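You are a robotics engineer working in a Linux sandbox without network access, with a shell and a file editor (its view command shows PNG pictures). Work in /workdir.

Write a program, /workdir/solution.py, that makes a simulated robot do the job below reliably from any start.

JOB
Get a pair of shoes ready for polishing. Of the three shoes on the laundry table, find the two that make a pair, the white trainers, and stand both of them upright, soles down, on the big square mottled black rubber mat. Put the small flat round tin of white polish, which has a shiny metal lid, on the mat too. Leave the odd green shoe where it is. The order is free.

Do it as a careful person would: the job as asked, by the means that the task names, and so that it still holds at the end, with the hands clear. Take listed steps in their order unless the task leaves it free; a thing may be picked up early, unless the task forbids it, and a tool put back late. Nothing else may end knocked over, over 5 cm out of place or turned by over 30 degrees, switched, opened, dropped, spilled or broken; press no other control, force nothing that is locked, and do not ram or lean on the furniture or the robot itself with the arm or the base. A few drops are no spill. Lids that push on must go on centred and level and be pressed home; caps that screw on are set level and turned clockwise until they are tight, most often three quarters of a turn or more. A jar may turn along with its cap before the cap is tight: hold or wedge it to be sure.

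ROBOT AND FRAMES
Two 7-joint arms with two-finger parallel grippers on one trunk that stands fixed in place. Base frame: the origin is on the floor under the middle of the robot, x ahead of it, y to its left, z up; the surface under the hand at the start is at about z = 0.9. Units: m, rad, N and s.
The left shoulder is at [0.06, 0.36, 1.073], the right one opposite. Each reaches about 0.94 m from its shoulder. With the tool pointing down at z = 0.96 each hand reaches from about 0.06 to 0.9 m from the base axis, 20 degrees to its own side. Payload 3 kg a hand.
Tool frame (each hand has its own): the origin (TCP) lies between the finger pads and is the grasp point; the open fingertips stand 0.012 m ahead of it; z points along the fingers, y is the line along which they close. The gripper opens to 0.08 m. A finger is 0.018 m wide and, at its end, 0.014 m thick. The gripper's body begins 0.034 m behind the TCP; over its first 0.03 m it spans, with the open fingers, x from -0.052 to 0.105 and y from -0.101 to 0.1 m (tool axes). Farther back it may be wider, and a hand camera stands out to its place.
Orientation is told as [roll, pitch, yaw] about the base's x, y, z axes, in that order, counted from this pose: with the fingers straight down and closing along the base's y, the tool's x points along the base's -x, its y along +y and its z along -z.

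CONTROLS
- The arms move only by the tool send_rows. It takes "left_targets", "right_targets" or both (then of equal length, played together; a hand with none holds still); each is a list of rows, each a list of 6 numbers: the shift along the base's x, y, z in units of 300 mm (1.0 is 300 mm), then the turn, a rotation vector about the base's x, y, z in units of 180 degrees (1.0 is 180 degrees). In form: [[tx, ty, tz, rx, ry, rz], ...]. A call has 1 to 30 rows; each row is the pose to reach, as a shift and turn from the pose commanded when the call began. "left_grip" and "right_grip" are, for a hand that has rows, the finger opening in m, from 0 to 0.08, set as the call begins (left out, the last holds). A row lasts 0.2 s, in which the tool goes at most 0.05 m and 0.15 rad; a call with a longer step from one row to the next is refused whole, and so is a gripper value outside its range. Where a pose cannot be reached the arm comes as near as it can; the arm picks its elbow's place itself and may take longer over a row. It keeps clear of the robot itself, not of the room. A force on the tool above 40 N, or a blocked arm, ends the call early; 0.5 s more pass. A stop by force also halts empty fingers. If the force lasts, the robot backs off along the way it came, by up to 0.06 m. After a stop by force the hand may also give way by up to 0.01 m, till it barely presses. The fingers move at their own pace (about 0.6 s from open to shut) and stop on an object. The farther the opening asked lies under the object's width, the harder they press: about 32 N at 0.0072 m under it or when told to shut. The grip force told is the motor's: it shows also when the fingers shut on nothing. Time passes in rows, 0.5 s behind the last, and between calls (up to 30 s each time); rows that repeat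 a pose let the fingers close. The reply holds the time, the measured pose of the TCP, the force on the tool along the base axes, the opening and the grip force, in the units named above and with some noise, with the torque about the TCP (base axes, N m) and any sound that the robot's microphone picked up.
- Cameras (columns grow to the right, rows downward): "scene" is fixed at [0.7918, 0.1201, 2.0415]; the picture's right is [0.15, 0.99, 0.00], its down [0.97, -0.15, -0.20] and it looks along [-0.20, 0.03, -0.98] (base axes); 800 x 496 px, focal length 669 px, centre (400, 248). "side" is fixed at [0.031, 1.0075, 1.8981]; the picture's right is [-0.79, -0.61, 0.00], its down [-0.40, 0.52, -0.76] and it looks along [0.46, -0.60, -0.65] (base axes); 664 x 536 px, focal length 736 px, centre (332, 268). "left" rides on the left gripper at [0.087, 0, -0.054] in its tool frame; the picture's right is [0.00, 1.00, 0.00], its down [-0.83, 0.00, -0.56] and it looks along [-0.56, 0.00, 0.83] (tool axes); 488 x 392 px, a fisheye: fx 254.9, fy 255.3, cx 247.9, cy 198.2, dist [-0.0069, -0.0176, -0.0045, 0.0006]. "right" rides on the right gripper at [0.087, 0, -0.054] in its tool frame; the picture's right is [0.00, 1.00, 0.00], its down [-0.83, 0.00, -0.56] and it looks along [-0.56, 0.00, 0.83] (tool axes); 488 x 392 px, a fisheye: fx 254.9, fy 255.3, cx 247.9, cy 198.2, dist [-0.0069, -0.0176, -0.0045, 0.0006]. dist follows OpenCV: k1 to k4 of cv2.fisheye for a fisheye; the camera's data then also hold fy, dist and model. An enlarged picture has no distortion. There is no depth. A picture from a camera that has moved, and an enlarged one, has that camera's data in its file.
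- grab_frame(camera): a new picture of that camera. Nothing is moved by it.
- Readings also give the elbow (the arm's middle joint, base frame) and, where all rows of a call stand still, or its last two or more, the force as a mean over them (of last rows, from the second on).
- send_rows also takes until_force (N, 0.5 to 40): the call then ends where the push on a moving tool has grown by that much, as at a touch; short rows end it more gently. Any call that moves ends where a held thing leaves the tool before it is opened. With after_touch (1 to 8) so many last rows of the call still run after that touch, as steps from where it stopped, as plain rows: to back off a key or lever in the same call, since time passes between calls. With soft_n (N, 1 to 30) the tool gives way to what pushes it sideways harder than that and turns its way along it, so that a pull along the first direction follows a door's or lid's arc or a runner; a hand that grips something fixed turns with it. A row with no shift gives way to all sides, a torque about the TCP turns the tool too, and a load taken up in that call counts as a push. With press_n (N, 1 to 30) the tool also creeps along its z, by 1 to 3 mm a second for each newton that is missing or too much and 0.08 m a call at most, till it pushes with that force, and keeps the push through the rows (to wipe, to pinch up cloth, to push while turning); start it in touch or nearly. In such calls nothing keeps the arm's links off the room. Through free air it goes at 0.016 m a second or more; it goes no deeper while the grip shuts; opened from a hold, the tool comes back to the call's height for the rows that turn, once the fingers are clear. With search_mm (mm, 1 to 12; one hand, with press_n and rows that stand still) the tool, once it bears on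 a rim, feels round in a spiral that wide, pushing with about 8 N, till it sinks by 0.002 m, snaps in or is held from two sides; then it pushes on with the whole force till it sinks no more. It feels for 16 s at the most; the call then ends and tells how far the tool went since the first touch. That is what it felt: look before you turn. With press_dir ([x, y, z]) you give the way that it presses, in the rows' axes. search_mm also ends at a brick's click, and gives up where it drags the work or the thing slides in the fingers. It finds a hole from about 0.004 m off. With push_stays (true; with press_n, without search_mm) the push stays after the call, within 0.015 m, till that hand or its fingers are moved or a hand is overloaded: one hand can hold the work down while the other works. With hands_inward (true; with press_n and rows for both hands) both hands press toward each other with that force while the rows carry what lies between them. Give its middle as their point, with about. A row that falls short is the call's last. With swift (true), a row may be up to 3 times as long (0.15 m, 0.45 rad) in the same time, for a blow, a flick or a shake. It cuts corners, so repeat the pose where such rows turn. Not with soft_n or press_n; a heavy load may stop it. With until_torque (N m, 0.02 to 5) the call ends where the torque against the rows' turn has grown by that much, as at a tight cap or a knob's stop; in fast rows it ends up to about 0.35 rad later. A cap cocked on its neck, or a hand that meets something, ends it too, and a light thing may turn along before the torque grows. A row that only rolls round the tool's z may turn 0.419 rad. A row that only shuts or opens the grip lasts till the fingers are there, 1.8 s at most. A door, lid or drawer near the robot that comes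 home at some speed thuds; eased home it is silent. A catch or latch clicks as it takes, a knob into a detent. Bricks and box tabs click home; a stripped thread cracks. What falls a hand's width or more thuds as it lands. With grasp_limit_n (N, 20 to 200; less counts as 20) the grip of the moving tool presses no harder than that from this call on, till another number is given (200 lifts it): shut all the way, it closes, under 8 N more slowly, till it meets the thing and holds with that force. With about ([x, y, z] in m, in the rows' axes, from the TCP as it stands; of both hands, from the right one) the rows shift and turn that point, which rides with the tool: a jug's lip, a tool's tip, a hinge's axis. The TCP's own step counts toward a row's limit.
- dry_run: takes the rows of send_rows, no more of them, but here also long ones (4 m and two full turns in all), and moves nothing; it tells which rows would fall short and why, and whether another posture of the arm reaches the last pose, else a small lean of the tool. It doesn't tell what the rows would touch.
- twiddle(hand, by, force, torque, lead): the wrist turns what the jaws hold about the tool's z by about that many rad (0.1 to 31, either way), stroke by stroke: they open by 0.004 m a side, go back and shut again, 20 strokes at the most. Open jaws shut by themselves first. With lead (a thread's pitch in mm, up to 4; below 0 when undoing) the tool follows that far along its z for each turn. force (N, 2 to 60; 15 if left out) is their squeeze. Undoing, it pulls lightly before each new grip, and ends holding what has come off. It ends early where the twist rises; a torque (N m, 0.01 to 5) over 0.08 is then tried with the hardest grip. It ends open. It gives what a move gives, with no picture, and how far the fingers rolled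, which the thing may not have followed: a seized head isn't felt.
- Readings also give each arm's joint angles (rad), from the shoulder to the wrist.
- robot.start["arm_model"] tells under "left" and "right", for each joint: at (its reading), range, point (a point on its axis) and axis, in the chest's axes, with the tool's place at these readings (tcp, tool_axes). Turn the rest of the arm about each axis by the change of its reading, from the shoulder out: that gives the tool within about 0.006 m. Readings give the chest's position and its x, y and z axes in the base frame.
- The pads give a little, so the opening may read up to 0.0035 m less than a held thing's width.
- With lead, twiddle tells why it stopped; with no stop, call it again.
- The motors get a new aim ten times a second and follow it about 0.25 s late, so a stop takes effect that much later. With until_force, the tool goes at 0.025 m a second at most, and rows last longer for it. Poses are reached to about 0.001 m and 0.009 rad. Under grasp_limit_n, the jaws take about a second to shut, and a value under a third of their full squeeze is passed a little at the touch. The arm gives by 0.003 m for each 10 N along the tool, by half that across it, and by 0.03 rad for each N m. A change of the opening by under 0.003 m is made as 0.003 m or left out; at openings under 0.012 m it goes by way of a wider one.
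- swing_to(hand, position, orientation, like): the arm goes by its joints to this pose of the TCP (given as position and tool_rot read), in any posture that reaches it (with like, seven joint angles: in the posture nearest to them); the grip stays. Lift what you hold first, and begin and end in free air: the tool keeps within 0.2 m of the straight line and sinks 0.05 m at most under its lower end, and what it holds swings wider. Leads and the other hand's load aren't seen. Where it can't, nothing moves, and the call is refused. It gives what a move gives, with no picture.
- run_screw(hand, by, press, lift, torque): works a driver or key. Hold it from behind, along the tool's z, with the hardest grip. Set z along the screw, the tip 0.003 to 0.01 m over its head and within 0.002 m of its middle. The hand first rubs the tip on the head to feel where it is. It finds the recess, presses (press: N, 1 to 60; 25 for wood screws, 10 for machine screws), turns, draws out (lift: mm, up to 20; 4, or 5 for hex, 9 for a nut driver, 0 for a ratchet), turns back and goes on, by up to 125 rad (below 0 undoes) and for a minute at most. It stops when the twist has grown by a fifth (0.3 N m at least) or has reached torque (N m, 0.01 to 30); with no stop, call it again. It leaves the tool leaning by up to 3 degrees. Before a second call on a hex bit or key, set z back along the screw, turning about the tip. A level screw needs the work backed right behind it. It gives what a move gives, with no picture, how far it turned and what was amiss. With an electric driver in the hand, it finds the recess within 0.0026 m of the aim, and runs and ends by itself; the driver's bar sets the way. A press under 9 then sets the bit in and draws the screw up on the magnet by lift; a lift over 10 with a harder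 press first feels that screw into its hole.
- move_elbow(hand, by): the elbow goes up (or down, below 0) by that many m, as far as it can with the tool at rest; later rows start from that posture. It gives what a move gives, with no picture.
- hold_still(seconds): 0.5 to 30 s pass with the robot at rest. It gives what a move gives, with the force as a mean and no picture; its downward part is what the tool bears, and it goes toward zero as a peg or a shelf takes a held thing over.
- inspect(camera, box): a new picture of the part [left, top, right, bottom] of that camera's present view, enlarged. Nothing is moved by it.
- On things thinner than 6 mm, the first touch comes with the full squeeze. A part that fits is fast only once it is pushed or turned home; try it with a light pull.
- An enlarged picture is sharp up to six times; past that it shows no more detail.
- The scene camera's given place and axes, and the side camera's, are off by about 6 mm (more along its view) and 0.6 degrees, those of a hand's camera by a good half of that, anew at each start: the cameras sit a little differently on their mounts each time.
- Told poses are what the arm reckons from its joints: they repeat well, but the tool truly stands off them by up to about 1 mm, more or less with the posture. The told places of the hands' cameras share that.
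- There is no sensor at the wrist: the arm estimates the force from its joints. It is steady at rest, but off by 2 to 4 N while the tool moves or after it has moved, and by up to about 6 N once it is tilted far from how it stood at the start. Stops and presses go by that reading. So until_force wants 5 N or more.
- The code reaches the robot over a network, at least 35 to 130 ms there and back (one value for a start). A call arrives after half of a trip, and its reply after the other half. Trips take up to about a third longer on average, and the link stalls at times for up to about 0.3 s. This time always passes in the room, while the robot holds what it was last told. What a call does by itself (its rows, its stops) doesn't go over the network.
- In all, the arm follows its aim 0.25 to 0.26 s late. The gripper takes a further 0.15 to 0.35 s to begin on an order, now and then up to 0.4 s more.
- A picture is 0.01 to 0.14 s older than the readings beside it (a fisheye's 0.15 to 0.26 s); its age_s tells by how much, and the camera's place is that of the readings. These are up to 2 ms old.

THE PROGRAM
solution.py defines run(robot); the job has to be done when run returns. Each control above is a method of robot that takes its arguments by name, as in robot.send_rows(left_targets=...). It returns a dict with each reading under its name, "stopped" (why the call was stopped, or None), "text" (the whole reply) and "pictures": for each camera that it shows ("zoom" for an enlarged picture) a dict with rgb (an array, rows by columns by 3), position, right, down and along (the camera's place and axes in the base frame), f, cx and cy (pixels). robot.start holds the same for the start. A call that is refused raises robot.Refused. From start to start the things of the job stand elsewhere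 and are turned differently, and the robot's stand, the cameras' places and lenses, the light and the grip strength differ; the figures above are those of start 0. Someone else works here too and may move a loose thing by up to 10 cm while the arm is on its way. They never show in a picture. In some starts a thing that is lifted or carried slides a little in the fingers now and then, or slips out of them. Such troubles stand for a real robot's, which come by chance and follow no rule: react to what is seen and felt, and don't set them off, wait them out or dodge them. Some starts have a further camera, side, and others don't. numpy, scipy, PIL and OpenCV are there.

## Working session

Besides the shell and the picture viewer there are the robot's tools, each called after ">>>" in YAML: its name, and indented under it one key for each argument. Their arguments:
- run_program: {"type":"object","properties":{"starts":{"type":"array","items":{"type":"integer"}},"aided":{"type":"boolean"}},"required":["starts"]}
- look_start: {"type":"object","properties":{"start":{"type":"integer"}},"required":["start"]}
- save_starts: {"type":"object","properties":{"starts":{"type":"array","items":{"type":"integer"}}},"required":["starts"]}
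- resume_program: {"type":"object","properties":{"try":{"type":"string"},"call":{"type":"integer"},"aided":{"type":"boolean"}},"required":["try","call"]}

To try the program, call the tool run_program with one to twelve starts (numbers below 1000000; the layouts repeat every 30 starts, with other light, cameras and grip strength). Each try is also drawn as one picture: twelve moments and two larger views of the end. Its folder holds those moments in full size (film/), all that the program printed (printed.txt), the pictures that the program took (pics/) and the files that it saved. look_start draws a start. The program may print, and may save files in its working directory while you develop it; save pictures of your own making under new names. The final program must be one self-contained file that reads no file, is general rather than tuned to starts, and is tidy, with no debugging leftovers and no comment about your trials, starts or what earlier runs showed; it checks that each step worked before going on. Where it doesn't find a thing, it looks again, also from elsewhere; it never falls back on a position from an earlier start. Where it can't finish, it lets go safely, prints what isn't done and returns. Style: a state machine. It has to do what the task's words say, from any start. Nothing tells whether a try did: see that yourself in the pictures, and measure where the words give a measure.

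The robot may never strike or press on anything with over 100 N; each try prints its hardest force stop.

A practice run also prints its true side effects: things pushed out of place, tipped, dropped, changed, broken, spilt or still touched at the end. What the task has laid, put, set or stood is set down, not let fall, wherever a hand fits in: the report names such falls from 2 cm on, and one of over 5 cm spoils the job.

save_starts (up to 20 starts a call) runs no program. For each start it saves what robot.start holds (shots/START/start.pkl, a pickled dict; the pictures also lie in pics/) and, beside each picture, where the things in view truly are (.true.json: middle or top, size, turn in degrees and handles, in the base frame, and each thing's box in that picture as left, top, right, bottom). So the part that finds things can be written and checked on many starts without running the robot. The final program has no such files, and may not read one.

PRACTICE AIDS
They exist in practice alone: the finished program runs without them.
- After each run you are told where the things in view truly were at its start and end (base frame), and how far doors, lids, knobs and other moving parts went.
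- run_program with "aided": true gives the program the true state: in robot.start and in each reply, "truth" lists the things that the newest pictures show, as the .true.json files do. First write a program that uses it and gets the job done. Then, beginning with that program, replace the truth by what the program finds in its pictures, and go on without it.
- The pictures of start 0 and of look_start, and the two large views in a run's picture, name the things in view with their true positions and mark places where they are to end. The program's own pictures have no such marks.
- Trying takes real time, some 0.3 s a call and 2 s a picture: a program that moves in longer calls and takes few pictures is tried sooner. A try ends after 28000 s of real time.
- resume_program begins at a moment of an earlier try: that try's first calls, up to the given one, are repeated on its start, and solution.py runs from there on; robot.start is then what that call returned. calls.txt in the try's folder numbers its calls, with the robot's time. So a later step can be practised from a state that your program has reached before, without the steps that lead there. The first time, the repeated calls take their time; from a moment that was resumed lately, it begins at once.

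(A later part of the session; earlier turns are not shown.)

```bash
cd /workdir && md5sum solution.py && ls runs | tail -12 && ls runs/021_start20 && grep -n -i -E "truth|open\(|pickle|imwrite|\.save\(" solution.py
```

```text
f95f8d8ead5c5399e4e3e360de2e268c  solution.py
020_start19
020_start8
021_start20
021_start21
021_start22
021_start23
021_start24
021_start25
021_start26
021_start27
021_start28
021_start29
calls.txt
film
film.png
pics
printed.txt
solution.py
```

View /workdir/runs/021_start20/film.png

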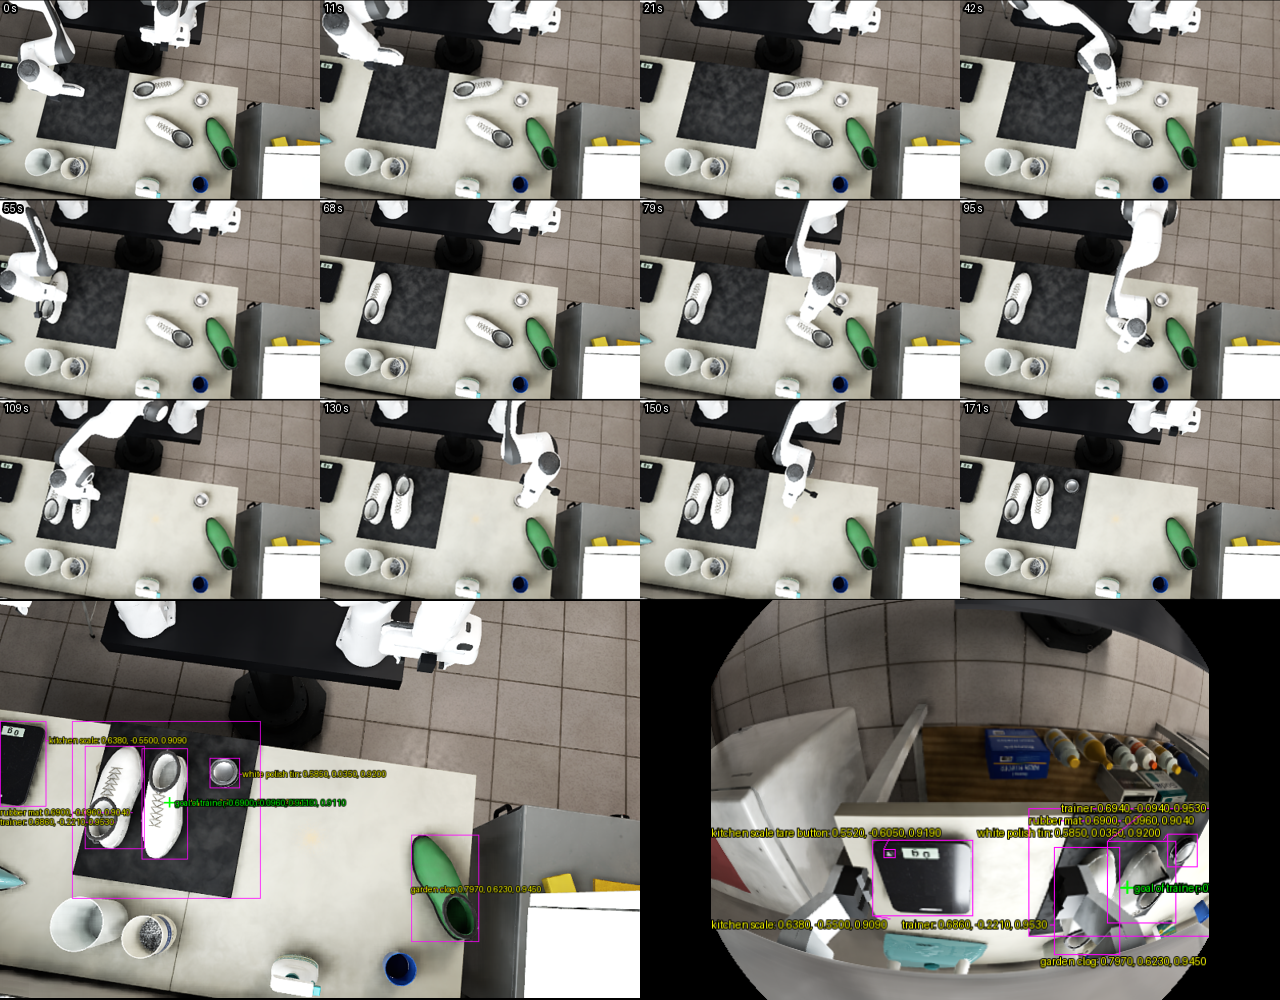

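```bash
cd /workdir && ls runs/021_start21/film | head -30 && python3 - <<'E'
from PIL import Image, ImageDraw
ims=[]
for s in range(21,30):
    im=Image.open(f'runs/021_start{s}/film.png').convert('RGB')
    w,h=im.size
    c=im.crop((0,h-400,640,h))
    ImageDraw.Draw(c).text((5,5),f'start {s}',fill=(255,0,0))
    ims.append(c)
M=Image.new('RGB',(640*3,400*3))
for i,c in enumerate(ims): M.paste(c,((i%3)*640,(i//3)*400))
M.save('/tmp/ends_21_29.png')
E
for s in 20 21 22 23 24 25 26 27 28 29; do echo "== $s"; cat runs/021_start$s/printed.txt; md5sum runs/021_start$s/solution.py; done
```

```text
00_0s.png
01_12s.png
02_27s.png
03_40s.png
04_59s.png
05_80s.png
06_89s.png
07_105s.png
08_124s.png
09_145s.png
10_168s.png
11_186s.png
== 20
Both trainers and the tin are on the mat.
f95f8d8ead5c5399e4e3e360de2e268c  runs/021_start20/solution.py
== 21
trainer: it is not seen where it was
Both trainers and the tin are on the mat.
f95f8d8ead5c5399e4e3e360de2e268c  runs/021_start21/solution.py
== 22
Both trainers and the tin are on the mat.
f95f8d8ead5c5399e4e3e360de2e268c  runs/021_start22/solution.py
== 23
tin: the grip missed it
tin: it slipped out of the fingers
tin: it slipped out of the fingers
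Both trainers and the tin are on the mat.
f95f8d8ead5c5399e4e3e360de2e268c  runs/021_start23/solution.py
== 24
Both trainers and the tin are on the mat.
f95f8d8ead5c5399e4e3e360de2e268c  runs/021_start24/solution.py
== 25
tin: it slipped out of the fingers
tin: it slipped out of the fingers
Both trainers and the tin are on the mat.
f95f8d8ead5c5399e4e3e360de2e268c  runs/021_start25/solution.py
== 26
trainer: it is not seen where it was
trainer: it slipped out of the fingers
tin: it slipped out of the fingers
Both trainers and the tin are on the mat.
f95f8d8ead5c5399e4e3e360de2e268c  runs/021_start26/solution.py
== 27
Both trainers and the tin are on the mat.
f95f8d8ead5c5399e4e3e360de2e268c  runs/021_start27/solution.py
== 28
tin: it slipped out of the fingers
Both trainers and the tin are on the mat.
f95f8d8ead5c5399e4e3e360de2e268c  runs/021_start28/solution.py
== 29
trainer: it slipped out of the fingers
tin: it slipped out of the fingers
tin: it slipped out of the fingers
tin: it slipped out of the fingers
Both trainers and the tin are on the mat.
f95f8d8ead5c5399e4e3e360de2e268c  runs/021_start29/solution.py
```

View /tmp/ends_21_29.png

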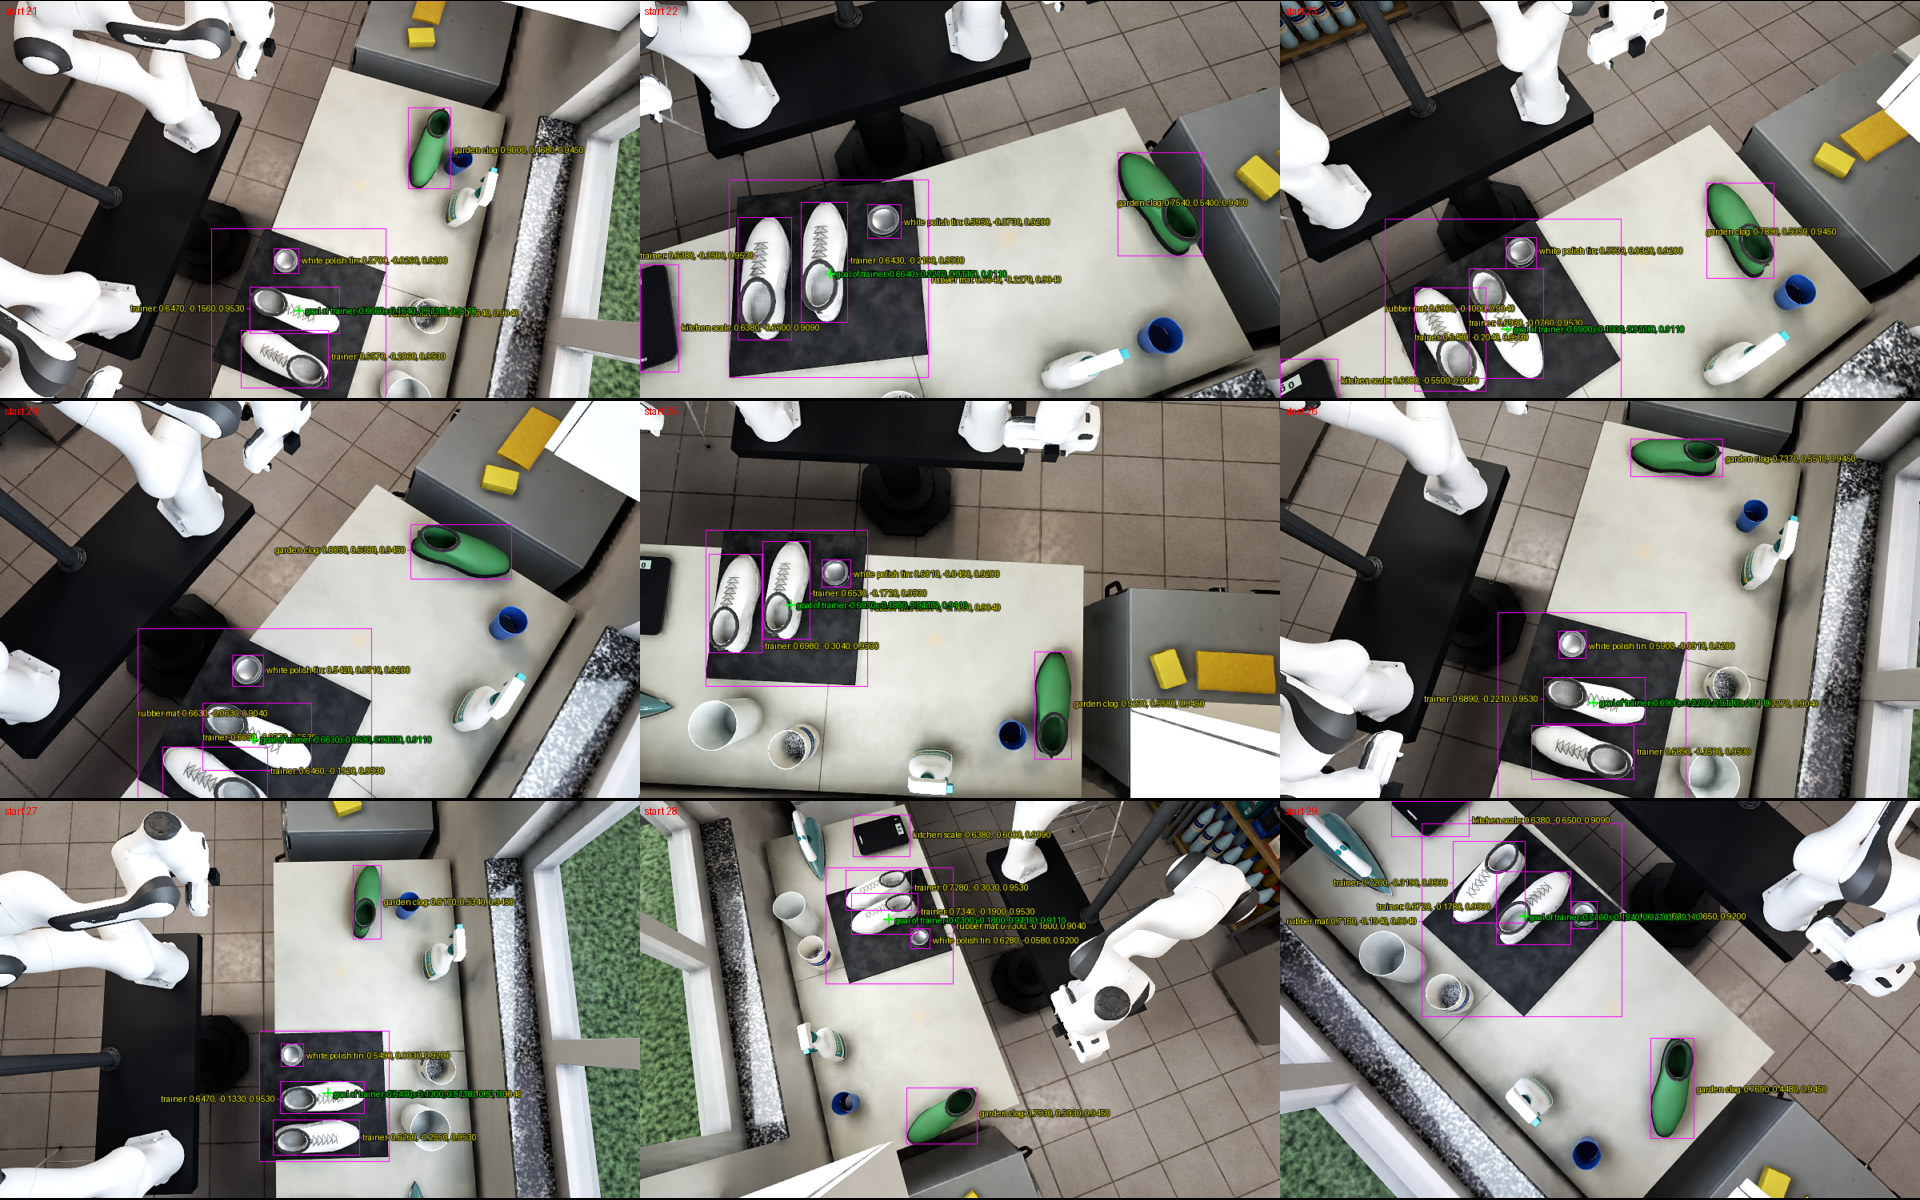

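```bash
cd /workdir && python3 -m py_compile solution.py && grep -n -E "^(import|from) " solution.py && grep -n -i -E "trial|debug|todo|earlier run|start [0-9]|print\(" solution.py; md5sum solution.py
```

```text
11:from dataclasses import dataclass
12:from enum import Enum, auto
13:from itertools import product
15:import cv2
16:import numpy as np
17:from scipy.spatial.transform import Rotation
942:                print(f"A call was refused: {refusal}")
1114:        print(f"{self.move.thing.name}: {trouble}")
1120:        print(f"Not seen on the mat: {undone}." if undone else "Both trainers and the tin are on the mat.")
f95f8d8ead5c5399e4e3e360de2e268c  solution.py
```

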